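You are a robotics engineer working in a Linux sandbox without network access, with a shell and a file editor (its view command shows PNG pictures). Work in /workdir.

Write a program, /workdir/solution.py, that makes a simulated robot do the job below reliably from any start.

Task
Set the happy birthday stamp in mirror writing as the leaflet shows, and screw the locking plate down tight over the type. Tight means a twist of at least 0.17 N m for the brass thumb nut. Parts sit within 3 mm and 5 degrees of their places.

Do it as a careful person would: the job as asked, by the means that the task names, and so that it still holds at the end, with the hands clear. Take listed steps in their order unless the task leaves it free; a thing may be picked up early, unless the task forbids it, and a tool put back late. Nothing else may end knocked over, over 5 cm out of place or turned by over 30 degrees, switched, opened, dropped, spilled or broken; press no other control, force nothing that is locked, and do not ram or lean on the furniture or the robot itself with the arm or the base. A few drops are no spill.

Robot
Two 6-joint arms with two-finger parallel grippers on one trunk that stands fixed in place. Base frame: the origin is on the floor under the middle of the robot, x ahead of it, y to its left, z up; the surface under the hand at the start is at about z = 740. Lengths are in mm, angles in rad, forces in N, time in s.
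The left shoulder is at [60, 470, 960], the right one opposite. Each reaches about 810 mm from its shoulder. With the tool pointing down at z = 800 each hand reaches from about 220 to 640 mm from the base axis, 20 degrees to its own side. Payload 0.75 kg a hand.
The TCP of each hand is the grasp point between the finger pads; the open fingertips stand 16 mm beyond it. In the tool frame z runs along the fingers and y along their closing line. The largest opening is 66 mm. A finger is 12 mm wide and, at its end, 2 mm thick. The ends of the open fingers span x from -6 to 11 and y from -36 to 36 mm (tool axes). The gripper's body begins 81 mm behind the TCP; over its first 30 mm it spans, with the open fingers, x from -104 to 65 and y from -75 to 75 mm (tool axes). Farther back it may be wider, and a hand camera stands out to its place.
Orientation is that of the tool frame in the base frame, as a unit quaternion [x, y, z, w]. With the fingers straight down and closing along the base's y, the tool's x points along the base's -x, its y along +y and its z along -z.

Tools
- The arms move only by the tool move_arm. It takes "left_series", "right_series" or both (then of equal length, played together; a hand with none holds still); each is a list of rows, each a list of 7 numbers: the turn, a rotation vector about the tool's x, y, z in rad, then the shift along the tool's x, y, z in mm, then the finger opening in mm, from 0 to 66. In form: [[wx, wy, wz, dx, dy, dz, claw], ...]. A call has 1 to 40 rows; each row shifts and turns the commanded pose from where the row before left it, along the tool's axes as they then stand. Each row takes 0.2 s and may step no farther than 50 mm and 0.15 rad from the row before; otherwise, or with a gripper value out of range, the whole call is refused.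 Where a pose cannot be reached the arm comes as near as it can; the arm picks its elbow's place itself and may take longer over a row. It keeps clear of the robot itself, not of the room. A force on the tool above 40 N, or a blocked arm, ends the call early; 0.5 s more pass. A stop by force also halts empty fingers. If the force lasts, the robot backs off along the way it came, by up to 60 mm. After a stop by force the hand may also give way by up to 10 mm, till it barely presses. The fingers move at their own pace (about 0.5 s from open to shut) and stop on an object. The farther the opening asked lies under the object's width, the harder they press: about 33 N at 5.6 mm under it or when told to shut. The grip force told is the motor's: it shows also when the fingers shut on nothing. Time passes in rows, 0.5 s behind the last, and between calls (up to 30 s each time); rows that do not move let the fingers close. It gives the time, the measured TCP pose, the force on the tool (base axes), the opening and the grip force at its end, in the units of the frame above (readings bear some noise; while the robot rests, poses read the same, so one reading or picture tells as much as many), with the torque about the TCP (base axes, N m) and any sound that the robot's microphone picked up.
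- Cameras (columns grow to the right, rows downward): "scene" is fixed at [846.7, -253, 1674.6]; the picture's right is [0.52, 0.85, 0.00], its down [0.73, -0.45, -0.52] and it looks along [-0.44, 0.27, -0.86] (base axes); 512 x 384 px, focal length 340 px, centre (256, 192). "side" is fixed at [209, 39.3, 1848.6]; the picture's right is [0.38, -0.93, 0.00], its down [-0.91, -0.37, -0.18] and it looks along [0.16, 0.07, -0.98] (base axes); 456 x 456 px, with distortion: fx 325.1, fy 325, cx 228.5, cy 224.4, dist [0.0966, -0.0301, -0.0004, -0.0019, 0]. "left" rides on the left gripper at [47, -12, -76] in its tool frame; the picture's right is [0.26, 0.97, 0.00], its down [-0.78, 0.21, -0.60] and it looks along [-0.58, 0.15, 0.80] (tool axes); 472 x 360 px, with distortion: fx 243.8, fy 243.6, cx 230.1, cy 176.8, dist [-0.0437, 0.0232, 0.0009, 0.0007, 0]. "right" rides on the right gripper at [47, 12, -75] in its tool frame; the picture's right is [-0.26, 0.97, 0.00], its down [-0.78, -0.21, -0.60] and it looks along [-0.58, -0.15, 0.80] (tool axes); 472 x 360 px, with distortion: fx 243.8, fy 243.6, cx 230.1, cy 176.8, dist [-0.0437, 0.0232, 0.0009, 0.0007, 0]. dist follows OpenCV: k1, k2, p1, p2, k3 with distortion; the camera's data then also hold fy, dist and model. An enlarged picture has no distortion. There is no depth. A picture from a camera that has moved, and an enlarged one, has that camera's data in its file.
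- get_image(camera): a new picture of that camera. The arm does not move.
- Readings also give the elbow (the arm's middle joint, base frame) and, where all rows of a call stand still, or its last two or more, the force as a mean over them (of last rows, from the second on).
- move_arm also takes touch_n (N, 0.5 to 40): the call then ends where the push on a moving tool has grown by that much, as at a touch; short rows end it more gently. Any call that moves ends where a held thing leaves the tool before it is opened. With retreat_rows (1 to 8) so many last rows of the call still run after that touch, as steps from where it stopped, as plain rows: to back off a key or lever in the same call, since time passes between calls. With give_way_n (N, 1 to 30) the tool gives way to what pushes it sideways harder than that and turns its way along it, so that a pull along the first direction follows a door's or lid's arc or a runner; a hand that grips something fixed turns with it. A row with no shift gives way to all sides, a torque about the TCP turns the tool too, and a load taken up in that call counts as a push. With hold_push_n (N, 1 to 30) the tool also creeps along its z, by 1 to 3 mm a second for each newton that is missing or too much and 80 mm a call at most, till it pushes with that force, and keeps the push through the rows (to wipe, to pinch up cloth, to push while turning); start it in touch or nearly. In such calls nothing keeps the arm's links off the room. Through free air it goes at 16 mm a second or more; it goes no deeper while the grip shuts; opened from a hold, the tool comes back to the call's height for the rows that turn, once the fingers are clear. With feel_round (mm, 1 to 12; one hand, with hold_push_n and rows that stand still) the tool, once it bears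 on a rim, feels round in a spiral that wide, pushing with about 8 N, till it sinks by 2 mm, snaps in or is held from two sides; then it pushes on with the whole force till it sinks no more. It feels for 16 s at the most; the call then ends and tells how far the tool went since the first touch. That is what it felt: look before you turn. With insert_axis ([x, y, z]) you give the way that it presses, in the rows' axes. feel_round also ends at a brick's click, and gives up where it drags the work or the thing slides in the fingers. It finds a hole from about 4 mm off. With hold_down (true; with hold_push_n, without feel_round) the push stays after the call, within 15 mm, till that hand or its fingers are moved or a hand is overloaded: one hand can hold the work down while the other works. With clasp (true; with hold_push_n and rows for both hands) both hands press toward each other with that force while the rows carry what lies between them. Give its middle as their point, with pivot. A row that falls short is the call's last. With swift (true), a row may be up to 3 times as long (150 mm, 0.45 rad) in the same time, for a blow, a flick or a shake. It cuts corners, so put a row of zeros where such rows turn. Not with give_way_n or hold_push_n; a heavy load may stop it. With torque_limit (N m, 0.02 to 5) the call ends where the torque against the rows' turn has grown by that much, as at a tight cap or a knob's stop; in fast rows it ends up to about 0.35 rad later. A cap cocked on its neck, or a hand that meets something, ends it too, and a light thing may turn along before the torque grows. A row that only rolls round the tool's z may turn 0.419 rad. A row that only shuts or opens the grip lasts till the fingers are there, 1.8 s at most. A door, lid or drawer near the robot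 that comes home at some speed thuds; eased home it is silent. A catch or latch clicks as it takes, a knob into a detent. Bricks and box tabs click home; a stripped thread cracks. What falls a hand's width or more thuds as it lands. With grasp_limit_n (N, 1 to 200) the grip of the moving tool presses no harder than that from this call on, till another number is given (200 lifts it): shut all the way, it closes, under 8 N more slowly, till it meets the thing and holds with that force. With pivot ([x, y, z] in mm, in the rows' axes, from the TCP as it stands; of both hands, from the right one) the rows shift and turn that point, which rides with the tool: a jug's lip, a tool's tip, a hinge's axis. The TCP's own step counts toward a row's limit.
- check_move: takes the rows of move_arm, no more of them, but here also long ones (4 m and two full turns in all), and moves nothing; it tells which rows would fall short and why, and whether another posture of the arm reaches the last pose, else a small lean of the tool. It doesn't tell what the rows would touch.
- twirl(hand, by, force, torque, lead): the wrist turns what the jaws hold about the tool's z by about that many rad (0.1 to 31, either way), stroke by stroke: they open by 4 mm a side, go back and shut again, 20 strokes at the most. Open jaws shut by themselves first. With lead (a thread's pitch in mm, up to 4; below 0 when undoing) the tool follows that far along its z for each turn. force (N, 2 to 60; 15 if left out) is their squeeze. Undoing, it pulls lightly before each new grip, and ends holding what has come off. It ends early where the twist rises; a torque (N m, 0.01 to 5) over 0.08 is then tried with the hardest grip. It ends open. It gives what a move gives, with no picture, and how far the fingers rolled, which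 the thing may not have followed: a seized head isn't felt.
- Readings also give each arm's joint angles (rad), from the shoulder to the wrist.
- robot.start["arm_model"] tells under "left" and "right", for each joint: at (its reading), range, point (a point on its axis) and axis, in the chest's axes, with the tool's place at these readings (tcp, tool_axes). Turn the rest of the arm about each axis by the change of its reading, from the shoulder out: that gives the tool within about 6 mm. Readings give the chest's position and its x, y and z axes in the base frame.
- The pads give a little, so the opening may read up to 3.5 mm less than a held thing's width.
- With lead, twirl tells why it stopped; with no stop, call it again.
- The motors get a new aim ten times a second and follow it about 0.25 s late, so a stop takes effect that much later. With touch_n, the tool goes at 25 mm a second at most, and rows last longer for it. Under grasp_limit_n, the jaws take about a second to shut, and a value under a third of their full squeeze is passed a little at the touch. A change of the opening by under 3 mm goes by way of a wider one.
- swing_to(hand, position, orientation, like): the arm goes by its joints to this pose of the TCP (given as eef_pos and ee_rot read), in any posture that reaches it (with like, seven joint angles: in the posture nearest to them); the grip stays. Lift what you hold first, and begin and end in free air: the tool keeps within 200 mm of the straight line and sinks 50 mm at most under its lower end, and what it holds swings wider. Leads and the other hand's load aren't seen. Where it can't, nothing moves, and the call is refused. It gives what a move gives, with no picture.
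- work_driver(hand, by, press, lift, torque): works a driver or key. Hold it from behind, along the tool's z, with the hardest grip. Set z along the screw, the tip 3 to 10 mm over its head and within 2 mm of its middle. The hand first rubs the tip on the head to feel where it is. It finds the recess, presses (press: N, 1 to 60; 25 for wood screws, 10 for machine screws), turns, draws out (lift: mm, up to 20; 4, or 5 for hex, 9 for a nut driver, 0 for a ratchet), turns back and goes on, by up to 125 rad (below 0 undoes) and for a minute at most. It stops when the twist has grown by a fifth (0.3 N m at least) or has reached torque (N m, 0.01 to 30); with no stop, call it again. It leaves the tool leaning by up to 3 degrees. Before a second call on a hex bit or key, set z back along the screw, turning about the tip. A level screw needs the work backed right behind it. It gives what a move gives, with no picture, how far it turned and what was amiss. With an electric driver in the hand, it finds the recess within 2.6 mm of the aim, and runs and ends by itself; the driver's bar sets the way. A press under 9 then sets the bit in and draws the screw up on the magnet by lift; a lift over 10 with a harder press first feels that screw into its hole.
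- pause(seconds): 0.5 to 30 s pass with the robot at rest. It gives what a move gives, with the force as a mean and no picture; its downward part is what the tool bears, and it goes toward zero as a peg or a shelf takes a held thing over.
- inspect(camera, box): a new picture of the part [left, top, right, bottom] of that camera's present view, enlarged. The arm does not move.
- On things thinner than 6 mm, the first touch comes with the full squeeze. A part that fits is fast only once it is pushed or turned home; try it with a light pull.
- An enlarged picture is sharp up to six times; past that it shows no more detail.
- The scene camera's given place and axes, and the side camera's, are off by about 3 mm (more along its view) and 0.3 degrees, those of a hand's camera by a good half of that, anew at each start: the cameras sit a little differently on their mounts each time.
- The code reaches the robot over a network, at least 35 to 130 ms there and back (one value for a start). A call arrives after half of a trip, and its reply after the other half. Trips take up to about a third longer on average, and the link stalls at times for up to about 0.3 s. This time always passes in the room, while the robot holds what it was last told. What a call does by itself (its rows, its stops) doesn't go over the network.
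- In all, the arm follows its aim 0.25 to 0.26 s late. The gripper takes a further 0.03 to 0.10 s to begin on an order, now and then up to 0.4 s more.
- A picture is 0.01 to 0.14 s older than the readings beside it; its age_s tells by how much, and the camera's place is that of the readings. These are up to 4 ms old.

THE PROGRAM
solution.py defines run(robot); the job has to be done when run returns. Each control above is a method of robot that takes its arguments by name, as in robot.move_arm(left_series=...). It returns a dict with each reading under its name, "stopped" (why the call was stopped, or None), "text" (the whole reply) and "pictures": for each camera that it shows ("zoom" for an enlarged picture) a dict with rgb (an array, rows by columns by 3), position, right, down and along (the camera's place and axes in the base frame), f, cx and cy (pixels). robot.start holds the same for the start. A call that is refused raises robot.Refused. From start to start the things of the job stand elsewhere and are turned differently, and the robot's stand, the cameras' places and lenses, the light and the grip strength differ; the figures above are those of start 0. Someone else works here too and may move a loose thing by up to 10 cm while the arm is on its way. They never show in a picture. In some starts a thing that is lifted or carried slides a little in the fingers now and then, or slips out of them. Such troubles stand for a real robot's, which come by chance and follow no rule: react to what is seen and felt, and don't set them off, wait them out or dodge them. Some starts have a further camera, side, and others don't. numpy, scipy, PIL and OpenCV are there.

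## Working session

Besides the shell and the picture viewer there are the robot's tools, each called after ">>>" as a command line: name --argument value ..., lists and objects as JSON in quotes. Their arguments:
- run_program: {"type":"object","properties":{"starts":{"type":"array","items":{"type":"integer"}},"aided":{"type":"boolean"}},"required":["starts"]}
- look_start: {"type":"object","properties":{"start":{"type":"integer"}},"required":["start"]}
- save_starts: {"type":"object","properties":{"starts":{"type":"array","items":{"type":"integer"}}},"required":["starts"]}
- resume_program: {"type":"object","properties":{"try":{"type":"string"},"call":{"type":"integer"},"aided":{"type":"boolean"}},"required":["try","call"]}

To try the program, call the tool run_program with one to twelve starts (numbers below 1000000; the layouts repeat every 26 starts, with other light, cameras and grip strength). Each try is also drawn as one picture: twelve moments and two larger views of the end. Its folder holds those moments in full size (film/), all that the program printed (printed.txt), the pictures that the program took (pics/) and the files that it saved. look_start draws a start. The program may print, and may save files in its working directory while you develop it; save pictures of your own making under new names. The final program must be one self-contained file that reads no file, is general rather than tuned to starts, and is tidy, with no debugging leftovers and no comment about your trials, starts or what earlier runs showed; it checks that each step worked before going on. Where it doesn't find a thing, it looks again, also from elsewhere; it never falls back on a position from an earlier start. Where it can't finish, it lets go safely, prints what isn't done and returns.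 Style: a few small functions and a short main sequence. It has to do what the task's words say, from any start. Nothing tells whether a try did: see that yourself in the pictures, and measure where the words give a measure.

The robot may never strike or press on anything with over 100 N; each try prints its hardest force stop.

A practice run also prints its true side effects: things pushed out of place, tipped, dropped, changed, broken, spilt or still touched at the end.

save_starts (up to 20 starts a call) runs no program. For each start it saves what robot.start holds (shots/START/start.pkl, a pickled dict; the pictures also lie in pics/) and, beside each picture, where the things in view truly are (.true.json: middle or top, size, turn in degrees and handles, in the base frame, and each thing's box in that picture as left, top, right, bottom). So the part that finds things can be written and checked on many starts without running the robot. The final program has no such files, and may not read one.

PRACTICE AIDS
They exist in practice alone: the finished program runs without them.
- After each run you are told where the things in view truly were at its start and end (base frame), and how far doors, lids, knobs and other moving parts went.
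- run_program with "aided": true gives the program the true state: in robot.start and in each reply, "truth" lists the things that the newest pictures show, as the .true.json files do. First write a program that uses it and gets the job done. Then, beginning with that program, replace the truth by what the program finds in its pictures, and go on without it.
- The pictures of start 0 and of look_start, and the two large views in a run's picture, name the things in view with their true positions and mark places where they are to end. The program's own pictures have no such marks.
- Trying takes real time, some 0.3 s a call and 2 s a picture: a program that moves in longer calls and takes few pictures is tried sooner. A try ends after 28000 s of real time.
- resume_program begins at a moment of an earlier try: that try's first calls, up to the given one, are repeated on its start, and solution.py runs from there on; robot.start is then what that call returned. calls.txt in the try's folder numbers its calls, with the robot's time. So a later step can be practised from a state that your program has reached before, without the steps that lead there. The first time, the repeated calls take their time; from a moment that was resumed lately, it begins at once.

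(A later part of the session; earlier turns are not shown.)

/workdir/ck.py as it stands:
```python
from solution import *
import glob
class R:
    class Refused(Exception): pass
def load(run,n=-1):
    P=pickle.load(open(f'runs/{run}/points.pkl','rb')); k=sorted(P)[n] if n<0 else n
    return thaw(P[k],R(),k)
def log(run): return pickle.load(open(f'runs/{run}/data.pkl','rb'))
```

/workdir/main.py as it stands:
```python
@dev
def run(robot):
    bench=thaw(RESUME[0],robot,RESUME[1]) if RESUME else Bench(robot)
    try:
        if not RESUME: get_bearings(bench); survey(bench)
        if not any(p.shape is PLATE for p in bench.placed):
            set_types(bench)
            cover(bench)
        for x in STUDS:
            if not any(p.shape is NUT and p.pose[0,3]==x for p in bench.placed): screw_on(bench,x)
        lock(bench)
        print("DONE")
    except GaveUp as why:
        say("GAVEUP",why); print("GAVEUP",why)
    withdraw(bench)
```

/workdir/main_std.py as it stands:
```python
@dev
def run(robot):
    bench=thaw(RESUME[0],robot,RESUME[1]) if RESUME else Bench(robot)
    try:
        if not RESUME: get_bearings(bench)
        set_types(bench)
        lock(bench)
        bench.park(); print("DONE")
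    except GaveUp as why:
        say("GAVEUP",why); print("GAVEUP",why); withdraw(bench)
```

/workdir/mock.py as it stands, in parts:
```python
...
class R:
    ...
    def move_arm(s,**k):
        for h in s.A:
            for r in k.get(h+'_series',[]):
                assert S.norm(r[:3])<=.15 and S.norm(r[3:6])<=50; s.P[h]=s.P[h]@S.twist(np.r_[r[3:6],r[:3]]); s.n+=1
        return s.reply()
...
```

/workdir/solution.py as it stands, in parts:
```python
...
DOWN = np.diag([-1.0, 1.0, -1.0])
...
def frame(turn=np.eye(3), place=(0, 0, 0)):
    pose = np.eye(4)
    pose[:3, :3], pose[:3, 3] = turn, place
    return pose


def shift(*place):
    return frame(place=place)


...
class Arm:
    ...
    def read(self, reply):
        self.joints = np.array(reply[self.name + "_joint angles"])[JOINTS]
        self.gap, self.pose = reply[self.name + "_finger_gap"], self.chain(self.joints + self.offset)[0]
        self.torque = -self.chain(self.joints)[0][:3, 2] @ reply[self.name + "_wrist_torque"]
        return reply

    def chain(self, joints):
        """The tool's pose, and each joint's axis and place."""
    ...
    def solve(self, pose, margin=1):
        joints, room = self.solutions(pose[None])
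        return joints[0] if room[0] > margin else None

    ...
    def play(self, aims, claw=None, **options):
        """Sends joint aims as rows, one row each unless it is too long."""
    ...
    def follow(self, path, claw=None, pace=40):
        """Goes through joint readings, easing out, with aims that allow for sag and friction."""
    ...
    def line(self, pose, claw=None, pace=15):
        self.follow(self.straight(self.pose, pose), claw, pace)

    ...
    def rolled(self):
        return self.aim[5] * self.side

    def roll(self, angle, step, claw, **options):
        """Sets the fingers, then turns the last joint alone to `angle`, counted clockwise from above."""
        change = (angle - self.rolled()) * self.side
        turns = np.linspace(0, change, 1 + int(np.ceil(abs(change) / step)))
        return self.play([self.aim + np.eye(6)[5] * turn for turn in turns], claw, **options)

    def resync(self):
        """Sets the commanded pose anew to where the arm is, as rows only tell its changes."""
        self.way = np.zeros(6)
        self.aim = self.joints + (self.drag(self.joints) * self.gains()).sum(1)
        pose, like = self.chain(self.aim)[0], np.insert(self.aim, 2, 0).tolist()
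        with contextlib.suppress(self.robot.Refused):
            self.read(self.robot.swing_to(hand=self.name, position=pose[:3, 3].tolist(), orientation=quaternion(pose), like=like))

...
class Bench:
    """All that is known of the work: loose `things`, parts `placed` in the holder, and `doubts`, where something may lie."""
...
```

```bash
cd /workdir; (python an53.py 032_start13 032_start14 032_start17 032_start2 032_start4 > o1.txt 2>&1 &  python an53.py 032_start7 032_start8 035_start11 035_start13 035_start2 > o2.txt 2>&1; wait); cat o1.txt o2.txt | awk '$0 ~ /\| 0\.[3-9]/' | cut -c1-140; grep -n "witness.*0\.[4-9]" runs/035_start8/log.txt | cut -c1-140
```

```text
_start4 132 [454 122] H 0.22T179x 0.20T95x                  | 0.33T179 0.26T90x [448. 108. 785.]
_start4 132 [454  93] H 0.43T90x 0.34T1x 0.33T1x            | 0.46T90x 0.44T90x 0.38T0x [447.  74. 760.]
_start4 132 [454  64] H 0.46T89x 0.35T93x 0.30T164          | 0.45T157 0.43T90x 0.41T179x [447.  62. 785.]
_start4 139 [454  93] H 0.45T91 0.32T101x 0.29T92           | 0.49T90x 0.40T90x 0.29T2 [459.  81. 763.]
_start4 139 [454  63] H 0.45T91 0.28T92 0.23T4              | 0.43T90x 0.40T89x 0.21T100x [459.  65. 764.]
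_start4 139 [454  34] H 0.32T2 0.30T1 0.29T3x               | 0.38T0x 0.34T1x 0.31T3x [458.  28. 777.]
_start4 141 [455 -31] H 0.29T92x 0.19T177 0.18T154          | 0.47T91x 0.19T156 0.19T175 [455. -23. 757.]
_start4 147 [502 110] - 0.26T2 0.22T7x 0.20T3x              | 0.41T1x 0.41T1x 0.29T2x [492. 105. 776.]
133:[81 t520 c205]   witness 0.47 T165 0.14 T89 0.31 T9 0.30 T134 0.32 T90 0.27 T158 [437. -24. 759.]
136:[81 t520 c205]   witness 0.46 T171 0.48 T173 0.17 T94 0.34 T90 0.27 N91 0.32 T138 [437. -53. 759.]
221:[122 t876 c323]   witness 0.54 T92 0.26 T93 0.26 T99 [347.  31. 759.]
```

```bash
cd /workdir; for r in 14 13; do echo == $r; tail -32 runs/035_start$r/log.txt | sed -E 's/ +/ /g' | cut -c1-130; done; echo == 2;  grep "twist\|stud" runs/035_start2/log.txt | sed -E 's/ +/ /g' | cut -c1-100 | tail -32
```

```text
== 14
[201 t1247 c606] nut 0.52 [111.05 -0.91 22.62 -0.22 0.86 -0.02] [ 2.46 1.88 16.94]
[201 t1252 c609] settle [0.9 0.47 0.69]
[201 t1252 c610] holder 0.49 [-0.36 0.12 0.18 0.15 -0.03 -0.06]
[202 t1252 c610] nut 0.51 [111.12 -1.1 22.96 0.15 0.64 0.06] [ 0.12 1.12 17.79]
[202 t1257 c613] stopped stopped in row 4 (right hand): the torque grew by the amount asked; the commanded pose is now the measure
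[202 t1258 c614] twist right 0 23.30 23.50 0.18 -0.12 True
[202 t1259 c616] holder 0.39 [-0.15 -2.24 0.21 0.1 0.26 -0.06]
[203 t1259 c616] nut 0.55 [-110.49 -0.05 24.06 0.4 -0.77 0.06] [-0.02 -0.13 18.28]
[203 t1267 c619] twist left 0 24.10 24.10 1.29 0.16 False
[203 t1269 c621] holder 0.43 [-0.21 0.83 0.07 0.08 0.04 -1.43]
[204 t1269 c621] nut 0.57 [-111.08 -0.32 24.09 0.71 -0.39 1.43] [ 0.01 -0.15 20.42]
[204 t1277 c624] twist left 1 23.50 23.20 1.30 0.22 False
[204 t1279 c626] holder 0.42 [-0.83 0.39 -0.52 0.08 -0.01 -0.21]
[205 t1279 c626] nut 0.55 [-110.86 -0.5 23.99 0.54 -0.51 0.21] [ 0.33 -0.76 21.03]
[205 t1288 c629] twist left 2 23.60 23.60 1.30 0.24 False
[205 t1289 c631] holder 0.42 [ 0.76 0.67 0.37 0. -0.02 -1.01]
[206 t1289 c631] nut 0.51 [-111.42 -1.08 22.44 0.62 -0.54 1.01] [ 0.12 -1.91 23.34]
[206 t1294 c634] settle [-3.9 0.07 -7.24]
[206 t1296 c635] settle [-4.49 0.07 -6.99]
[206 t1297 c637] holder 0.43 [-0.66 0.31 -0.32 0.19 0.08 0.29]
[207 t1297 c637] nut 0.61 [-110.91 -0.82 22.96 0.7 -0.31 -0.28] [-2.74 0.97 25.75]
[207 t1302 c640] settle [-3.75 0.82 -6.2 ]
[207 t1304 c641] settle [-3.39 1.03 -8.16]
[207 t1304 c643] holder 0.44 [ 0.68 0.07 0.03 -0.12 -0.33 0.27]
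[208 t1304 c643] nut 0.56 [-111.67 0.06 23.27 0.4 -0.44 -0.27] [-0.73 0.99 27.36]
[208 t1310 c646] settle [-3.11 1.25 -6.97]
[208 t1311 c647] settle [-3.64 1.19 -7.56]
[208 t1312 c649] holder 0.44 [ 0.04 0.27 -0.06 -0.16 -0.53 0.09]
[209 t1312 c649] nut 0.59 [-111.67 0.55 23.99 0.61 -0.68 -0.08] [-1.51 1.36 25.9 ]
[209 t1317 c652] settle [-3.99 1.98 -8.31]
[209 t1318 c653] settle [-3.35 1.93 -6.93]
[209 t1319 c654] GAVEUP a nut is not to be seen on its stud
== 13
[209 t1296 c632] holder 0.48 [-2.3 -2.89 -0.08 0.18 0.31 -0.08]
[210 t1296 c632] nut 0.60 [-110.4 -0.34 24.36 0.86 -0.77 0.09] [ 1.17 -0.66 16.95]
[210 t1302 c635] settle [-0.22 1.01 -5.43]
[210 t1303 c636] settle [-0.96 1.14 -6.29]
[210 t1304 c638] holder 0.52 [-0.07 -0.23 0.01 0.06 0.43 -0.04]
[211 t1304 c638] nut 0.65 [-110.4 -0.58 24.09 0.82 -0.72 0.05] [-1.95 0.75 25.53]
[211 t1310 c641] settle [-3.13 2.3 -8.25]
[211 t1311 c642] settle [-3.13 1.78 -7.14]
[211 t1312 c644] holder 0.48 [ 0.37 0.4 -0.01 -0.06 0.32 0.4 ]
[212 t1312 c644] nut 0.60 [-110.63 0.29 24.68 0.75 -0.72 -0.39] [-0.23 -0.58 25.52]
[212 t1317 c647] settle [-2.24 1.76 -5.74]
[212 t1319 c648] settle [-0.13 -0.64 -0.68]
[212 t1319 c649] holder 0.48 [-0.02 -0.33 -0.13 -0.08 0.18 -0.16]
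[213 t1319 c649] nut 0.61 [-110.63 0.53 25.04 0.68 -0.74 0.17] [ 0.69 0.23 19.44]
[213 t1326 c652] twist left 0 23.50 23.50 1.30 0.16 False
[213 t1328 c654] holder 0.49 [-0.33 -0.68 0.19 -0.06 -0.05 -0.91]
[214 t1328 c654] nut 0.60 [-110.98 -0.73 23.34 0.67 -0.43 0.91] [-0.45 0.97 22.9 ]
[214 t1333 c657] settle [-3.42 1.33 -5.9 ]
[214 t1335 c658] settle [-4.47 1.74 -6.48]
[214 t1336 c660] holder 0.51 [ 0.05 0.44 -0.14 0.09 0.28 0.19]
[215 t1336 c660] nut 0.60 [-110.66 -0.99 23.14 0.52 -0.31 -0.19] [ 1.04 -0.61 24.65]
[215 t1341 c663] settle [-3.2 0.81 -6.5 ]
[215 t1342 c664] settle [-0.97 0.4 -3.97]
[215 t1342 c665] holder 0.50 [-0.96 0.98 -0.2 0.14 0.08 0.21]
[216 t1342 c665] nut 0.60 [-110.77 -0.55 23.64 0.84 -0.49 -0.2 ] [-1.19 -0.75 22.65]
[216 t1348 c668] settle [-2.48 2.11 -7.86]
[216 t1349 c669] settle [-2.54 2.69 -7.31]
[216 t1350 c671] holder 0.50 [ 0.95 -1.03 0.14 0.09 0.27 -0.23]
[217 t1350 c671] nut 0.61 [-110.68 -0.78 23.37 0.67 -0.57 0.23] [ 0.35 -0.23 24.74]
[217 t1356 c674] settle [-0.49 0.61 -4.64]
[217 t1357 c675] settle [-1.99 1.16 -4.66]
[217 t1358 c676] GAVEUP a nut is not to be seen on its stud
== 2
[209 t1306 c655] twist right 1 24.40 23.60 1.00 -0.17 True
[213 t1336 c678] twist left 0 23.80 23.80 1.30 0.05 False
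[215 t1352 c688] twist left 1 23.60 23.70 1.30 0.08 False
[216 t1362 c693] twist left 2 23.70 23.70 1.31 0.12 False
[217 t1371 c698] twist left 3 23.70 23.70 1.30 0.12 False
[218 t1381 c703] twist left 4 23.80 23.90 1.30 0.19 False
[219 t1391 c708] twist left 5 24.00 22.10 1.30 0.11 False
[221 t1409 c720] twist left 6 23.70 23.80 0.82 -0.11 True
[222 t1419 c726] twist right 0 23.70 21.10 0.89 -0.13 True
[223 t1430 c731] twist left 0 23.40 8.30 1.30 0.03 False
[224 t1439 c737] twist left 1 23.50 20.50 0.69 -0.19 True
[227 t1459 c754] twist right 0 23.50 23.60 0.27 -0.11 True
[229 t1476 c765] twist left 0 24.00 23.60 1.22 0.18 False
[230 t1486 c770] twist left 1 23.60 21.80 1.29 0.14 False
[231 t1495 c776] twist left 2 23.50 22.30 0.43 -0.14 True
[232 t1505 c781] twist right 0 23.70 24.00 1.31 0.14 False
[233 t1516 c786] twist right 1 24.00 24.40 1.30 0.13 False
[234 t1527 c791] twist right 2 23.10 23.50 1.30 0.14 False
[235 t1538 c796] twist right 3 23.50 24.00 1.30 0.18 False
[236 t1549 c802] twist right 4 23.50 19.50 0.92 -0.06 True
[238 t1568 c814] twist left 0 23.90 21.90 1.28 0.05 False
[240 t1582 c824] twist left 1 23.90 23.70 0.79 -0.13 True
[242 t1598 c835] twist right 0 23.40 22.60 0.74 -0.13 True
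[243 t1607 c841] twist left 0 23.60 22.40 0.44 -0.15 True
[245 t1622 c850] twist right 0 23.60 24.00 1.32 0.28 False
[246 t1633 c856] twist right 1 24.00 24.00 1.14 -0.12 True
[248 t1650 c867] twist left 0 24.00 23.70 1.26 0.15 False
[249 t1660 c873] twist left 1 23.60 21.40 0.72 -0.14 True
[251 t1676 c884] twist right 0 23.80 20.70 0.86 -0.12 True
[253 t1690 c896] twist left 0 23.50 23.50 0.09 -0.14 True
[255 t1704 c907] twist right 0 23.70 23.60 0.28 -0.17 True
[256 t1712 c913] twist left 0 23.70 22.20 0.45 -0.17 True
```

```bash
cd /workdir; grep -h "stopped stopped" runs/035_start14/log.txt | head -2; grep -c resync runs/035_start*/log.txt; grep resync runs/035_start{14,13,9,7}/log.txt | cut -c1-140; grep -n "settle" runs/035_start7/log.txt | tail -30 | cut -c1-80; grep -n "stopped\|twist" runs/035_start7/log.txt | cut -c1-120
```

```text
[160 t889 c446] stopped stopped in row 6 (right hand): the held thing left the tool; the commanded pose is now the measured one
[186 t1091 c533] stopped stopped in row 19 (right hand): the torque grew by the amount asked; the commanded pose is now the measured one
runs/035_start11/log.txt:3
runs/035_start13/log.txt:1
runs/035_start14/log.txt:0
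runs/035_start16/log.txt:3
runs/035_start2/log.txt:3
runs/035_start4/log.txt:7
runs/035_start5/log.txt:8
runs/035_start7/log.txt:2
runs/035_start8/log.txt:2
runs/035_start9/log.txt:2
runs/035_start13/log.txt:[33 t222 c78] resync 40 [ -0.2   10.73 -22.24   1.61  14.97  -1.6 ]
runs/035_start9/log.txt:[15 t122 c41] resync 40 [  0.69  14.64 -22.73  -0.21  22.24  -1.65]
runs/035_start9/log.txt:[143 t795 c395] resync 40 [  1.59 -11.59  22.17  -1.46 -16.66  -6.99]
runs/035_start7/log.txt:[124 t710 c337] resync 40 [ 12.33 -17.08  10.71  -0.6   -0.94  22.73]
runs/035_start7/log.txt:[181 t1118 c532] resync 40 [  3.04 -13.73  26.1   -5.96 -14.26   6.66]
202:[107 t628 c292]   settle [ 1.11  0.31 -0.2 ]
218:[113 t660 c308]   settle [ 1.1   0.12 -0.04]
234:[119 t684 c323]   settle [ 2.36  0.23 -0.05]
251:[125 t718 c342]   settle [ 0.94 -1.29  1.53]
267:[131 t748 c358]   settle [0.73 0.16 0.52]
278:[135 t776 c373]   settle [-0.11 -1.37  0.87]
287:[138 t799 c387]   settle [2.65 1.6  1.68]
303:[144 t828 c403]   settle [ 0.34 -0.03  3.36]
304:[144 t829 c404]   settle [0.07 0.53 0.06]
320:[150 t855 c419]   settle [ 0.17  0.04 -0.95]
355:[158 t901 c439]   settle [-1.59  0.5  -2.52]
356:[158 t903 c440]   settle [0.58 1.25 1.12]
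357:[158 t905 c442]   settle [-0.85 -1.19 -3.05]
358:[158 t906 c443]   settle [-2.35 -2.4  -4.58]
363:[160 t920 c453]   settle [-0.3  -1.32 -3.88]
364:[160 t921 c454]   settle [-0.94 -1.65 -2.85]
365:[160 t923 c456]   settle [-0.16 -0.54 -2.23]
366:[160 t925 c457]   settle [ 0.67 -0.5   0.11]
392:[169 t972 c483]   settle [ 0.27 -0.42 -3.54]
393:[169 t973 c484]   settle [-0.54 -0.59 -2.42]
409:[175 t1014 c503]   settle [0.43 2.24 0.03]
433:[182 t1122 c536]   settle [2.27 0.06 2.48]
434:[182 t1124 c537]   settle [3.59 0.62 1.57]
462:[192 t1217 c573]   settle [ 1.9  -0.21 -0.99]
465:[193 t1224 c578]   settle [-0.35 -1.1   0.02]
472:[194 t1242 c587]   settle [-0.84  0.05 -1.41]
475:[194 t1250 c591]   settle [ 1.18 -0.14 -0.11]
479:[195 t1258 c597]   settle [ 0.29 -0.33  0.36]
489:[198 t1281 c612]   settle [ 1.   -0.14 -3.32]
490:[198 t1282 c613]   settle [ 0.97 -0.11 -3.08]
427:[181 t1105 c527] stopped stopped in row 33 (right hand): the torque grew by the amount asked; the commanded pose is 
468:[194 t1231 c581] stopped stopped in row 13 (left hand): the torque grew by the amount asked; the commanded pose is n
482:[196 t1264 c601] stopped stopped in row 5 (right hand): the torque grew by the amount asked; the commanded pose is n
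483:[196 t1265 c602]   twist right 0 23.80 23.40 0.24 -0.16 True
486:[197 t1274 c607]   twist left 0 23.40 23.40 1.31 0.22 False
493:[199 t1290 c617]   twist left 1 23.30 23.30 1.30 0.18 False
496:[200 t1301 c622]   twist left 2 23.70 23.50 1.30 0.23 False
499:[201 t1308 c627] stopped stopped in row 4 (left hand): the torque grew by the amount asked; the commanded pose is no
500:[201 t1309 c628]   twist left 3 23.40 23.40 0.10 -0.18 True
503:[202 t1315 c633] stopped stopped in row 5 (right hand): the torque grew by the amount asked; the commanded pose is n
504:[202 t1316 c634]   twist right 0 23.90 23.50 0.27 -0.14 True
507:[203 t1322 c639] stopped stopped in row 4 (left hand): the torque grew by the amount asked; the commanded pose is no
508:[203 t1323 c640]   twist left 0 23.20 23.30 0.20 -0.16 True
511:[204 t1330 c645] stopped stopped in row 5 (right hand): the torque grew by the amount asked; the commanded pose is n
512:[204 t1331 c646]   twist right 0 23.70 23.30 0.30 -0.19 True
515:[205 t1338 c651] stopped stopped in row 5 (left hand): the torque grew by the amount asked; the commanded pose is no
516:[205 t1338 c652]   twist left 0 23.30 23.80 0.24 -0.10 True
```

```bash
cd /workdir; cp main.py main_std.py; cat > main_x.py <<'E'
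@dev
def run(robot):
    b=Bench(robot); R,L=b.arms
    for a in b.arms: a.resync()
    def show(t,r=None):
        r=robot.pause(seconds=1); R.read(r); L.read(r)
        print(t,'R',(R.pose-R.chain(R.aim)[0])[:3,3].round(1),R.pose[:3,3].round(1),'L',(L.pose-L.chain(L.aim)[0])[:3,3].round(1),L.pose[:3,3].round(1))
    for a in b.arms: a.follow([a.solve(frame(DOWN,(480,-130*a.side,900)))]); 
    show('there')
    R.resync(); show('R swing')
    L.play([L.aim]*2); show('L zero')
    R.resync(); show('R swing')
    L.play([L.aim]*2); show('L zero')
    L.roll(L.rolled()+1.3,0.4,40); show('L roll'); L.roll(L.rolled()-1.3,0.4,40); show('L roll back')
    r=robot.move_arm(right_series=[[0,0,0,0,0,10,66]]*3,touch_n=0.5); print(r['stopped']); 
    if not r['stopped']:
        r=robot.move_arm(right_series=[[0,0,0.4,0,0,0,66]]*3,torque_limit=0.02); print(r['stopped'])
    show('R stop')
    L.play([L.aim]*2); show('L zero')
    R.resync(); show('R swing')
    L.play([L.aim]*2); show('L zero')
    for k in range(2): L.roll(L.rolled()+1.3,0.4,40); show('L roll'); L.roll(L.rolled()-1.3,0.4,40); show('L roll back')
    p=frame(DOWN,(480,130,900)); L.line(shift(0,0,18)@p); L.line(p); show('L line')
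    L.resync(); show('L swing'); L.line(shift(0,0,18)@p); L.line(p); show('L line')
    p=frame(DOWN,(480,-130,900)); R.line(shift(0,0,18)@p); R.line(p); show('R line')
E
cat src/*.py dbg.py main_x.py > solution.py
```

```text
(no output)
```

>>> run_program --starts '[14]'

```text
start 14: the program ran to its end; ended at 63 s after 44 calls; force stops 0; side effects: none; picture: runs/036_start14/film.png
truly, at the start (base frame, mm): greeting stamp holder middle [460.0, -15.0, 768.0], turned -90.0 degrees; leaf type middle [382.0, -55.0, 766.0], turned 94.0 degrees; flower type middle [374.0, 7.0, 766.0], turned 90.0 degrees; letter h type middle [611.0, 277.0, 766.0], turned -177.0 degrees; letter a type middle [358.0, 244.0, 766.0], turned -60.0 degrees; letter p type middle [375.0, -108.0, 766.0], turned 62.0 degrees; letter p type middle [444.0, 295.0, 766.0], turned 159.0 degrees; letter y type middle [493.0, -226.0, 766.0], turned 106.0 degrees; flower type middle [531.0, 396.0, 757.0], turned -81.0 degrees; leaf type middle [396.0, 394.0, 757.0], turned -91.0 degrees; letter b type middle [596.0, -275.0, 766.0], turned -155.0 degrees; letter i type middle [394.0, -387.0, 749.0], turned -22.0 degrees; letter r type middle [342.0, 158.0, 766.0], turned -47.0 degrees; letter t type middle [414.0, -402.0, 757.0], turned 114.0 degrees; letter h type middle [499.0, -307.0, 766.0], turned 168.0 degrees; letter d type middle [594.0, 336.0, 757.0], turned 92.0 degrees
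truly, at the end (base frame, mm): greeting stamp holder middle [460.0, -15.0, 768.0], turned -90.0 degrees; leaf type middle [382.0, -55.0, 766.0], turned 94.0 degrees; flower type middle [374.0, 7.0, 766.0], turned 90.0 degrees; letter h type middle [611.0, 277.0, 766.0], turned -177.0 degrees; letter a type middle [358.0, 244.0, 766.0], turned -60.0 degrees; letter p type middle [375.0, -108.0, 766.0], turned 62.0 degrees; letter p type middle [444.0, 295.0, 766.0], turned 159.0 degrees; letter y type middle [493.0, -226.0, 766.0], turned 106.0 degrees; flower type middle [531.0, 396.0, 757.0], turned -81.0 degrees; leaf type middle [396.0, 394.0, 757.0], turned -91.0 degrees; letter b type middle [596.0, -275.0, 766.0], turned -155.0 degrees; letter i type middle [394.0, -387.0, 749.0], turned -22.0 degrees; letter r type middle [342.0, 158.0, 766.0], turned -47.0 degrees; letter t type middle [414.0, -402.0, 757.0], turned 114.0 degrees; letter h type middle [499.0, -307.0, 766.0], turned 168.0 degrees; letter d type middle [594.0, 336.0, 757.0], turned 92.0 degrees
there R [-5.3 -1.5 -9.7] [ 479.9 -130.6  900.7] L [ -2.3   6.7 -10.6] [479.8 132.1 899.8]
R swing R [ -2.8  -2.3 -13. ] [ 479.7 -130.8  900.7] L [ -2.4   5.5 -10. ] [479.7 130.8 900.4]
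L zero R [ -2.8  -2.3 -13. ] [ 479.7 -130.8  900.7] L [ -2.4   5.5 -10. ] [479.7 130.8 900.4]
R swing R [ -2.6  -2.1 -12.9] [ 479.7 -130.8  900.7] L [ -3.1   4.6 -10. ] [479.  130.  900.4]
L zero R [ -2.6  -2.1 -12.9] [ 479.7 -130.8  900.7] L [ -3.2   4.7 -11.1] [478.9 130.  899.3]
L roll R [ -2.3  -1.8 -12.4] [ 480.1 -130.5  901.3] L [ -2.2   4.4 -11.9] [479.9 129.8 898.6]
L roll back R [ -2.3  -1.8 -12.4] [ 480.1 -130.5  901.3] L [ -1.4   3.8 -11.9] [480.7 129.1 898.6]
stopped in row 1 (right hand): the force on the tool changed by as much as was asked; the commanded pose now lies on the row's line, as far along as the tool got
R stop R [ -3.1  -2.5 -13.8] [ 479.3 -131.1  899.8] L [ -1.8   4.1 -11.3] [480.3 129.5 899.1]
L zero R [ -2.7  -2.2 -13.2] [ 479.7 -130.8  900.4] L [ -1.8   4.1 -11.3] [480.3 129.5 899.1]
R swing R [ -2.6  -2.1 -12.9] [ 479.7 -130.8  900.4] L [ -1.5   3.8 -10.7] [480.6 129.1 899.7]
L zero R [ -2.6  -2.1 -12.9] [ 479.7 -130.8  900.4] L [ -1.5   3.8 -10.7] [480.6 129.1 899.7]
L roll R [ -2.5  -2.  -12.6] [ 479.9 -130.6  900.7] L [ -0.6   3.  -12.1] [481.5 128.3 898.3]
L roll back R [ -2.5  -2.  -12.6] [ 479.9 -130.6  900.7] L [ -2.3   3.8 -12.2] [479.8 129.1 898.3]
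L roll R [ -2.5  -2.  -12.6] [ 479.9 -130.6  900.7] L [ -2.3   4.3 -11.9] [479.8 129.7 898.6]
L roll back R [ -2.5  -2.  -12.6] [ 479.9 -130.6  900.7] L [ -0.9   3.2 -11.9] [481.2 128.5 898.6]
L line R [ -2.5  -2.  -12.6] [ 479.9 -130.6  900.7] L [-0.1  2.7 -4.2] [478.8 129.2 900.9]
L swing R [ -2.5  -2.  -12.6] [ 479.9 -130.6  900.7] L [ -3.1   2.5 -13.7] [478.5 129.4 901.5]
L line R [ -2.6  -2.1 -12.9] [ 479.7 -130.8  900.4] L [-1.  -0.1 -5.6] [480.3 129.3 899.5]
R line R [-1.9 -1.7 -6.2] [ 478.8 -131.5  897.5] L [-0.9  0.5 -6.4] [480.4 129.9 898.7]
cpu 1 t 62.8
```

```bash
cd /workdir; cat > main_x.py <<'E'
@dev
def run(robot):
    b=Bench(robot); R,L=b.arms
    for a in b.arms: a.resync()
    def show(t,r=None):
        r=robot.pause(seconds=1); R.read(r); L.read(r)
        print(t,'R',(R.pose-R.chain(R.aim)[0])[:3,3].round(1),R.pose[:3,3].round(1),'L',(L.pose-L.chain(L.aim)[0])[:3,3].round(1),L.pose[:3,3].round(1))
    L.follow([L.solve(frame(DOWN,(480,130,900)))]); R.follow([R.solve(frame(DOWN,(450,-180,860)))]); R.line(frame(DOWN,(450,-180,785)),40)
    r=robot.move_arm(right_series=[[0,0,0,0,0,5,40]]*10,touch_n=15); print(r['stopped']); 
    r=robot.move_arm(right_series=[[0,0,0,0,0,3,40]]*2)
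    show('there')
    r=robot.move_arm(right_series=[[0,0,0.1,0,0,0,40]]*8,torque_limit=0.02); print(r['stopped'])
    show('R stop')
    L.play([L.aim]*2); show('L zero')
    r=robot.move_arm(right_series=[[0,0,0,0,0,-20,40]]*3); R.read(r)
    R.resync(); show('R swing')
    L.play([L.aim]*2); show('L zero')
    for k in range(2): L.roll(L.rolled()+1.3,0.4,40); show('L roll'); L.roll(L.rolled()-1.3,0.4,40); show('L roll back')
    p=frame(DOWN,(480,130,900)); L.line(shift(0,0,18)@p); L.line(p); show('L line')
    L.resync(); show('L swing'); L.line(shift(0,0,18)@p); L.line(p); show('L line')
E
cat src/*.py dbg.py main_x.py > solution.py
```

```text
(no output)
```

>>> run_program --starts '[14]'

```text
start 14: the program ran to its end; ended at 50 s after 33 calls; force stops 0; side effects: none; picture: runs/037_start14/film.png
truly, at the start (base frame, mm): greeting stamp holder middle [460.0, -15.0, 768.0], turned -90.0 degrees; leaf type middle [382.0, -55.0, 766.0], turned 94.0 degrees; flower type middle [374.0, 7.0, 766.0], turned 90.0 degrees; letter h type middle [611.0, 277.0, 766.0], turned -177.0 degrees; letter a type middle [358.0, 244.0, 766.0], turned -60.0 degrees; letter p type middle [375.0, -108.0, 766.0], turned 62.0 degrees; letter p type middle [444.0, 295.0, 766.0], turned 159.0 degrees; letter y type middle [493.0, -226.0, 766.0], turned 106.0 degrees; flower type middle [531.0, 396.0, 757.0], turned -81.0 degrees; leaf type middle [396.0, 394.0, 757.0], turned -91.0 degrees; letter b type middle [596.0, -275.0, 766.0], turned -155.0 degrees; letter i type middle [394.0, -387.0, 749.0], turned -22.0 degrees; letter r type middle [342.0, 158.0, 766.0], turned -47.0 degrees; letter t type middle [414.0, -402.0, 757.0], turned 114.0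 degrees; letter h type middle [499.0, -307.0, 766.0], turned 168.0 degrees; letter d type middle [594.0, 336.0, 757.0], turned 92.0 degrees
truly, at the end (base frame, mm): greeting stamp holder middle [460.0, -15.0, 768.0], turned -90.0 degrees; leaf type middle [382.0, -55.0, 766.0], turned 94.0 degrees; flower type middle [374.0, 7.0, 766.0], turned 90.0 degrees; letter h type middle [611.0, 277.0, 766.0], turned -177.0 degrees; letter a type middle [358.0, 244.0, 766.0], turned -60.0 degrees; letter p type middle [375.0, -108.0, 766.0], turned 62.0 degrees; letter p type middle [444.0, 295.0, 766.0], turned 159.0 degrees; letter y type middle [493.0, -226.0, 766.0], turned 106.0 degrees; flower type middle [531.0, 396.0, 757.0], turned -81.0 degrees; leaf type middle [396.0, 394.0, 757.0], turned -91.0 degrees; letter b type middle [596.0, -275.0, 766.0], turned -155.0 degrees; letter i type middle [394.0, -387.0, 749.0], turned -22.0 degrees; letter r type middle [342.0, 158.0, 766.0], turned -47.0 degrees; letter t type middle [414.0, -402.0, 757.0], turned 114.0 degrees; letter h type middle [499.0, -307.0, 766.0], turned 168.0 degrees; letter d type middle [594.0, 336.0, 757.0], turned 92.0 degrees
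stopped in row 7 (right hand): the force on the tool changed by as much as was asked; the commanded pose now lies on the row's line, as far along as the tool got
there R [ -2.    1.7 -23.6] [ 451.3 -179.7  765.4] L [ -2.    4.3 -10.8] [480.1 129.6 899.6]
stopped in row 3 (right hand): the torque grew by the amount asked; the commanded pose is now the measured one
R stop R [  1.9  -1.9 -23.6] [ 455.1 -183.3  765.4] L [ -1.7   4.  -10.2] [480.4 129.3 900.2]
L zero R [  1.9  -1.9 -23.6] [ 455.1 -183.3  765.4] L [ -1.7   4.  -10.2] [480.4 129.3 900.2]
R swing R [ -4.4  -2.8 -11.7] [ 451.8 -185.4  815.2] L [ -1.7   4.  -10.2] [480.4 129.3 900.2]
L zero R [ -4.4  -2.8 -11.7] [ 451.8 -185.4  815.2] L [ -2.    4.2 -10.2] [480.1 129.6 900.2]
L roll R [ -4.4  -2.8 -11.7] [ 451.8 -185.4  815.2] L [ -2.1   4.4 -10.2] [480.  129.7 900.2]
L roll back R [ -4.4  -2.8 -11.7] [ 451.8 -185.4  815.2] L [ -1.9   3.7 -11.4] [480.2 129.  899. ]
L roll R [ -4.4  -2.8 -11.7] [ 451.8 -185.4  815.2] L [ -1.9   4.7 -11.4] [480.2 130.  899. ]
L roll back R [ -4.2  -2.6 -10.7] [ 452.  -185.3  816.2] L [ -3.    4.5 -11.4] [479.1 129.9 899. ]
L line R [ -4.2  -2.6 -10.7] [ 452.  -185.3  816.2] L [-1.4  3.3 -6.4] [478.4 130.2 901.3]
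L swing R [ -4.2  -2.6 -10.7] [ 452.  -185.3  816.2] L [ -2.4   2.2 -15.3] [478.3 130.5 901.3]
L line R [ -4.2  -2.6 -10.7] [ 452.  -185.3  816.2] L [-1.2  0.6 -5.9] [480.2 129.5 901.8]
cpu 1 t 49.8
```

```bash
cd /workdir; for r in 13 11 16; do echo == $r; awk '/CHECKPOINT/{n=NR} {a[NR]=$0} END{for(i=n;i<=NR;i++) print a[i]}' runs/035_start$r/log.txt | grep -v " holder " | sed -E 's/ +/ /g; s/stopped stopped in row/STOP/; s/; the commanded.*//' | cut -c1-110 | head -48; done; tail -5 runs/035_start14/calls.txt | cut -c1-300; ls runs/035_start14
```

```text
== 13
[208 t1268 c615] CHECKPOINT 615
[208 t1276 c618] settle [ 0.97 -0.43 -1.93]
[208 t1277 c619] stud right 23.60 2.42 120
[208 t1286 c622] settle [-1.97 0.32 -2.77]
[208 t1287 c623] settle [-0.17 -0.54 -0.53]
[208 t1288 c624] stud left 23.80 -2.24 360
[209 t1290 c626] nut 0.58 [111.14 -1.17 22.61 0.4 0.36 0.61] [-0.06 1.44 19.63]
[209 t1294 c629] STOP 4 (right hand): the torque grew by the amount asked
[209 t1295 c630] twist right 0 23.70 23.60 0.11 -0.19 True
[210 t1296 c632] nut 0.60 [-110.4 -0.34 24.36 0.86 -0.77 0.09] [ 1.17 -0.66 16.95]
[210 t1302 c635] settle [-0.22 1.01 -5.43]
[210 t1303 c636] settle [-0.96 1.14 -6.29]
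[211 t1304 c638] nut 0.65 [-110.4 -0.58 24.09 0.82 -0.72 0.05] [-1.95 0.75 25.53]
[211 t1310 c641] settle [-3.13 2.3 -8.25]
[211 t1311 c642] settle [-3.13 1.78 -7.14]
[212 t1312 c644] nut 0.60 [-110.63 0.29 24.68 0.75 -0.72 -0.39] [-0.23 -0.58 25.52]
[212 t1317 c647] settle [-2.24 1.76 -5.74]
[212 t1319 c648] settle [-0.13 -0.64 -0.68]
[213 t1319 c649] nut 0.61 [-110.63 0.53 25.04 0.68 -0.74 0.17] [ 0.69 0.23 19.44]
[213 t1326 c652] twist left 0 23.50 23.50 1.30 0.16 False
[214 t1328 c654] nut 0.60 [-110.98 -0.73 23.34 0.67 -0.43 0.91] [-0.45 0.97 22.9 ]
[214 t1333 c657] settle [-3.42 1.33 -5.9 ]
[214 t1335 c658] settle [-4.47 1.74 -6.48]
[215 t1336 c660] nut 0.60 [-110.66 -0.99 23.14 0.52 -0.31 -0.19] [ 1.04 -0.61 24.65]
[215 t1341 c663] settle [-3.2 0.81 -6.5 ]
[215 t1342 c664] settle [-0.97 0.4 -3.97]
[216 t1342 c665] nut 0.60 [-110.77 -0.55 23.64 0.84 -0.49 -0.2 ] [-1.19 -0.75 22.65]
[216 t1348 c668] settle [-2.48 2.11 -7.86]
[216 t1349 c669] settle [-2.54 2.69 -7.31]
[217 t1350 c671] nut 0.61 [-110.68 -0.78 23.37 0.67 -0.57 0.23] [ 0.35 -0.23 24.74]
[217 t1356 c674] settle [-0.49 0.61 -4.64]
[217 t1357 c675] settle [-1.99 1.16 -4.66]
[217 t1358 c676] GAVEUP a nut is not to be seen on its stud
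== 11
[208 t1280 c637] CHECKPOINT 637
[208 t1287 c640] settle [1.15 0.48 0.13]
[208 t1288 c641] stud right 23.60 2.49 120
[208 t1298 c644] settle [-1.82 -0.08 -0.59]
[208 t1300 c646] stud left 24.30 -2.22 360
[209 t1302 c648] nut 0.48 [110.72 -0.22 22.7 -0.08 0.09 0.34] [ 1.53 1.92 16.43]
[209 t1307 c651] settle [1.87 1.65 2.32]
[209 t1308 c652] settle [1.63 1.95 2.86]
[210 t1309 c654] nut 0.49 [111.25 -0.71 22.41 -0.28 0.01 -0.34] [-1.11 -0.19 16.79]
[210 t1314 c657] settle [-1.18 -1.55 -1.3 ]
[211 t1315 c659] nut 0.52 [111.24 -0.65 22.63 -0.22 0.31 -0.08] [ 0.05 3.22 16.96]
[211 t1320 c662] settle [0.7 3.25 1.01]
[212 t1321 c664] nut 0.51 [111.01 -0.95 23.25 0.01 0.73 0.13] [-0.02 1.39 15.18]
[212 t1326 c667] settle [ 0.67 -0.45 0.04]
[212 t1326 c667] GAVEUP a nut is not to be seen on its stud
== 16
[197 t1292 c593] CHECKPOINT 593
[197 t1299 c596] settle [0.84 0.29 0.13]
[197 t1300 c597] stud right 23.30 2.35 120
[197 t1309 c600] settle [ 0.14 0.67 -3.61]
[197 t1311 c601] settle [ 0.1 0.72 -3.35]
[197 t1312 c602] stud left 24.10 -2.39 360
[198 t1314 c604] nut 0.57 [111.02 -0.95 22.04 -0.12 0.6 0.49] [ 0.72 1.89 18.22]
[198 t1321 c607] STOP 12 (right hand): the torque grew by the amount asked
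[198 t1322 c608] twist right 0 23.70 22.90 0.89 -0.12 True
[199 t1323 c610] nut 0.66 [-111.31 -0.36 24.09 0.7 -0.81 1.23] [ 0.53 0.23 21.28]
[199 t1331 c613] twist left 0 23.90 23.90 1.30 0.14 False
[200 t1333 c615] nut 0.64 [-111.34 0.46 24.01 0.88 -0.48 -0.21] [-0.91 -0.97 22.24]
[200 t1338 c618] settle [-1.57 3.79 -9.7 ]
[200 t1340 c619] settle [ 0.25 1.79 -7.61]
[201 t1340 c621] nut 0.60 [-111.44 0.42 24.04 0.15 -0.67 -0.15] [ 0.12 -0.39 25.99]
[201 t1346 c624] settle [-1.46 3.41 -9.58]
[201 t1348 c625] settle [-1.28 3.21 -7.54]
[202 t1348 c627] nut 0.69 [-111.4 0.23 24.01 0.66 -0.77 0.03] [-1.03 -0.52 26.37]
[202 t1354 c630] settle [ -1.26 3.29 -10.15]
[202 t1355 c631] settle [-0.94 2.93 -7.88]
[203 t1356 c633] nut 0.67 [-111.38 0.24 24.36 0.63 -0.7 0.15] [-1.59 -0.78 26.68]
[203 t1361 c636] settle [-1.91 4.36 -9.54]
[203 t1363 c637] settle [-1.44 3.84 -8.25]
[203 t1364 c638] GAVEUP a nut is not to be seen on its stud
656 1321.5 s move_arm
657 1323.3 s move_arm
658 1325.1 s move_arm
659 1329.2 s move_arm
660 1333.9 s move_arm
calls.txt
data.pkl
film
film.png
log.txt
pics
points.pkl
printed.txt
solution.py
```

```bash
cd /workdir; cat > main_x.py <<'E'
@dev
def run(robot):
    b=Bench(robot); R,L=b.arms
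    for a in b.arms: a.resync()
    def show(t,r=None):
        r=robot.pause(seconds=0.5); R.read(r); L.read(r)
        print(t,'R',(R.pose-R.chain(R.aim)[0])[2,3].round(1),R.pose[2,3].round(1),'L',(L.pose-L.chain(L.aim)[0])[:3,3].round(1),L.pose[:3,3].round(1))
    p=frame(DOWN,(480,130,900))
    def updown(t): L.line(shift(0,0,25)@p); L.line(p); show(t)
    L.follow([L.solve(p)]); R.follow([R.solve(frame(DOWN,(450,-180,860)))]); R.line(frame(DOWN,(450,-180,785)),40)
    updown('base'); updown('base')
    R.resync(); show('R swing'); updown('after swing'); updown('after swing')
    r=robot.move_arm(right_series=[[0,0,0,0,0,5,40]]*10,touch_n=15); print(r['stopped']); 
    r=robot.move_arm(right_series=[[0,0,0,0,0,3,40]]*2)
    updown('after touch')
    r=robot.move_arm(right_series=[[0,0,0.1,0,0,0,40]]*8,torque_limit=0.02); print(r['stopped'])
    show('R stop'); updown('after stop'); updown('after stop')
    r=robot.move_arm(right_series=[[0,0,-0.1,0,0,0,40]]*8,torque_limit=0.02); print(r['stopped']); R.read(r); R.resync()
    show('R stop+swing'); updown('after stop'); updown('after stop')
    L.resync(); updown('after own swing'); updown('after own swing')
E
cat src/*.py dbg.py main_x.py > solution.py
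```

```text
(no output)
```

>>> run_program --starts '[14]'

```text
start 14: the program ran to its end; ended at 67 s after 48 calls; force stops 0; side effects: none; picture: runs/038_start14/film.png
truly, at the start (base frame, mm): greeting stamp holder middle [460.0, -15.0, 768.0], turned -90.0 degrees; leaf type middle [382.0, -55.0, 766.0], turned 94.0 degrees; flower type middle [374.0, 7.0, 766.0], turned 90.0 degrees; letter h type middle [611.0, 277.0, 766.0], turned -177.0 degrees; letter a type middle [358.0, 244.0, 766.0], turned -60.0 degrees; letter p type middle [375.0, -108.0, 766.0], turned 62.0 degrees; letter p type middle [444.0, 295.0, 766.0], turned 159.0 degrees; letter y type middle [493.0, -226.0, 766.0], turned 106.0 degrees; flower type middle [531.0, 396.0, 757.0], turned -81.0 degrees; leaf type middle [396.0, 394.0, 757.0], turned -91.0 degrees; letter b type middle [596.0, -275.0, 766.0], turned -155.0 degrees; letter i type middle [394.0, -387.0, 749.0], turned -22.0 degrees; letter r type middle [342.0, 158.0, 766.0], turned -47.0 degrees; letter t type middle [414.0, -402.0, 757.0], turned 114.0 degrees; letter h type middle [499.0, -307.0, 766.0], turned 168.0 degrees; letter d type middle [594.0, 336.0, 757.0], turned 92.0 degrees
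truly, at the end (base frame, mm): greeting stamp holder middle [460.0, -15.0, 768.0], turned -90.0 degrees; leaf type middle [382.0, -55.0, 766.0], turned 94.0 degrees; flower type middle [374.0, 7.0, 766.0], turned 90.0 degrees; letter h type middle [611.0, 277.0, 766.0], turned -177.0 degrees; letter a type middle [358.0, 244.0, 766.0], turned -60.0 degrees; letter p type middle [375.0, -108.0, 766.0], turned 62.0 degrees; letter p type middle [444.0, 295.0, 766.0], turned 159.0 degrees; letter y type middle [493.0, -226.0, 766.0], turned 106.0 degrees; flower type middle [531.0, 396.0, 757.0], turned -81.0 degrees; leaf type middle [396.0, 394.0, 757.0], turned -91.0 degrees; letter b type middle [596.0, -275.0, 766.0], turned -155.0 degrees; letter i type middle [394.0, -387.0, 749.0], turned -22.0 degrees; letter r type middle [342.0, 158.0, 766.0], turned -47.0 degrees; letter t type middle [414.0, -402.0, 757.0], turned 114.0 degrees; letter h type middle [499.0, -307.0, 766.0], turned 168.0 degrees; letter d type middle [594.0, 336.0, 757.0], turned 92.0 degrees
base R -5.6 782.9 L [ 0.6  2.3 -7. ] [480.2 129.3 899.2]
base R -5.6 782.9 L [ 0.2  3.3 -6.5] [479.5 129.9 899.7]
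R swing R -11.4 782.6 L [ 0.1  3.4 -7.6] [479.4 130.  898.7]
after swing R -11.4 782.6 L [-0.7  2.1 -6.6] [479.  129.1 899.6]
after swing R -11.4 782.6 L [-0.5  1.9 -6.5] [479.2 128.9 899.7]
stopped in row 8 (right hand): the force on the tool changed by as much as was asked; the commanded pose now lies on the row's line, as far along as the tool got
after touch R -28.6 765.4 L [0.8 0.8 0.5] [480.5 127.8 906.7]
stopped in row 3 (right hand): the torque grew by the amount asked; the commanded pose is now the measured one
R stop R -28.6 765.4 L [ 0.6  1.3 -0.1] [480.2 128.3 906.1]
after stop R -28.6 765.4 L [1.5 0.3 2. ] [481.1 127.3 908.2]
after stop R -28.6 765.4 L [1.7 0.2 2.8] [481.3 127.1 909. ]
None
R stop+swing R -11.2 765.4 L [1.4 0.3 2.2] [481.1 127.3 908.4]
after stop R -11.2 765.4 L [0.4 0.7 1.6] [480.  127.7 907.8]
after stop R -11.2 765.4 L [ 1.7 -0.3  3.7] [481.3 126.6 909.9]
after own swing R -11.2 765.4 L [-1.9  0.2 -4.9] [479.5 129.4 901.3]
after own swing R -11.2 765.4 L [-1.3 -0.3 -5. ] [480.2 128.8 901.2]
cpu 1 t 67.3
```

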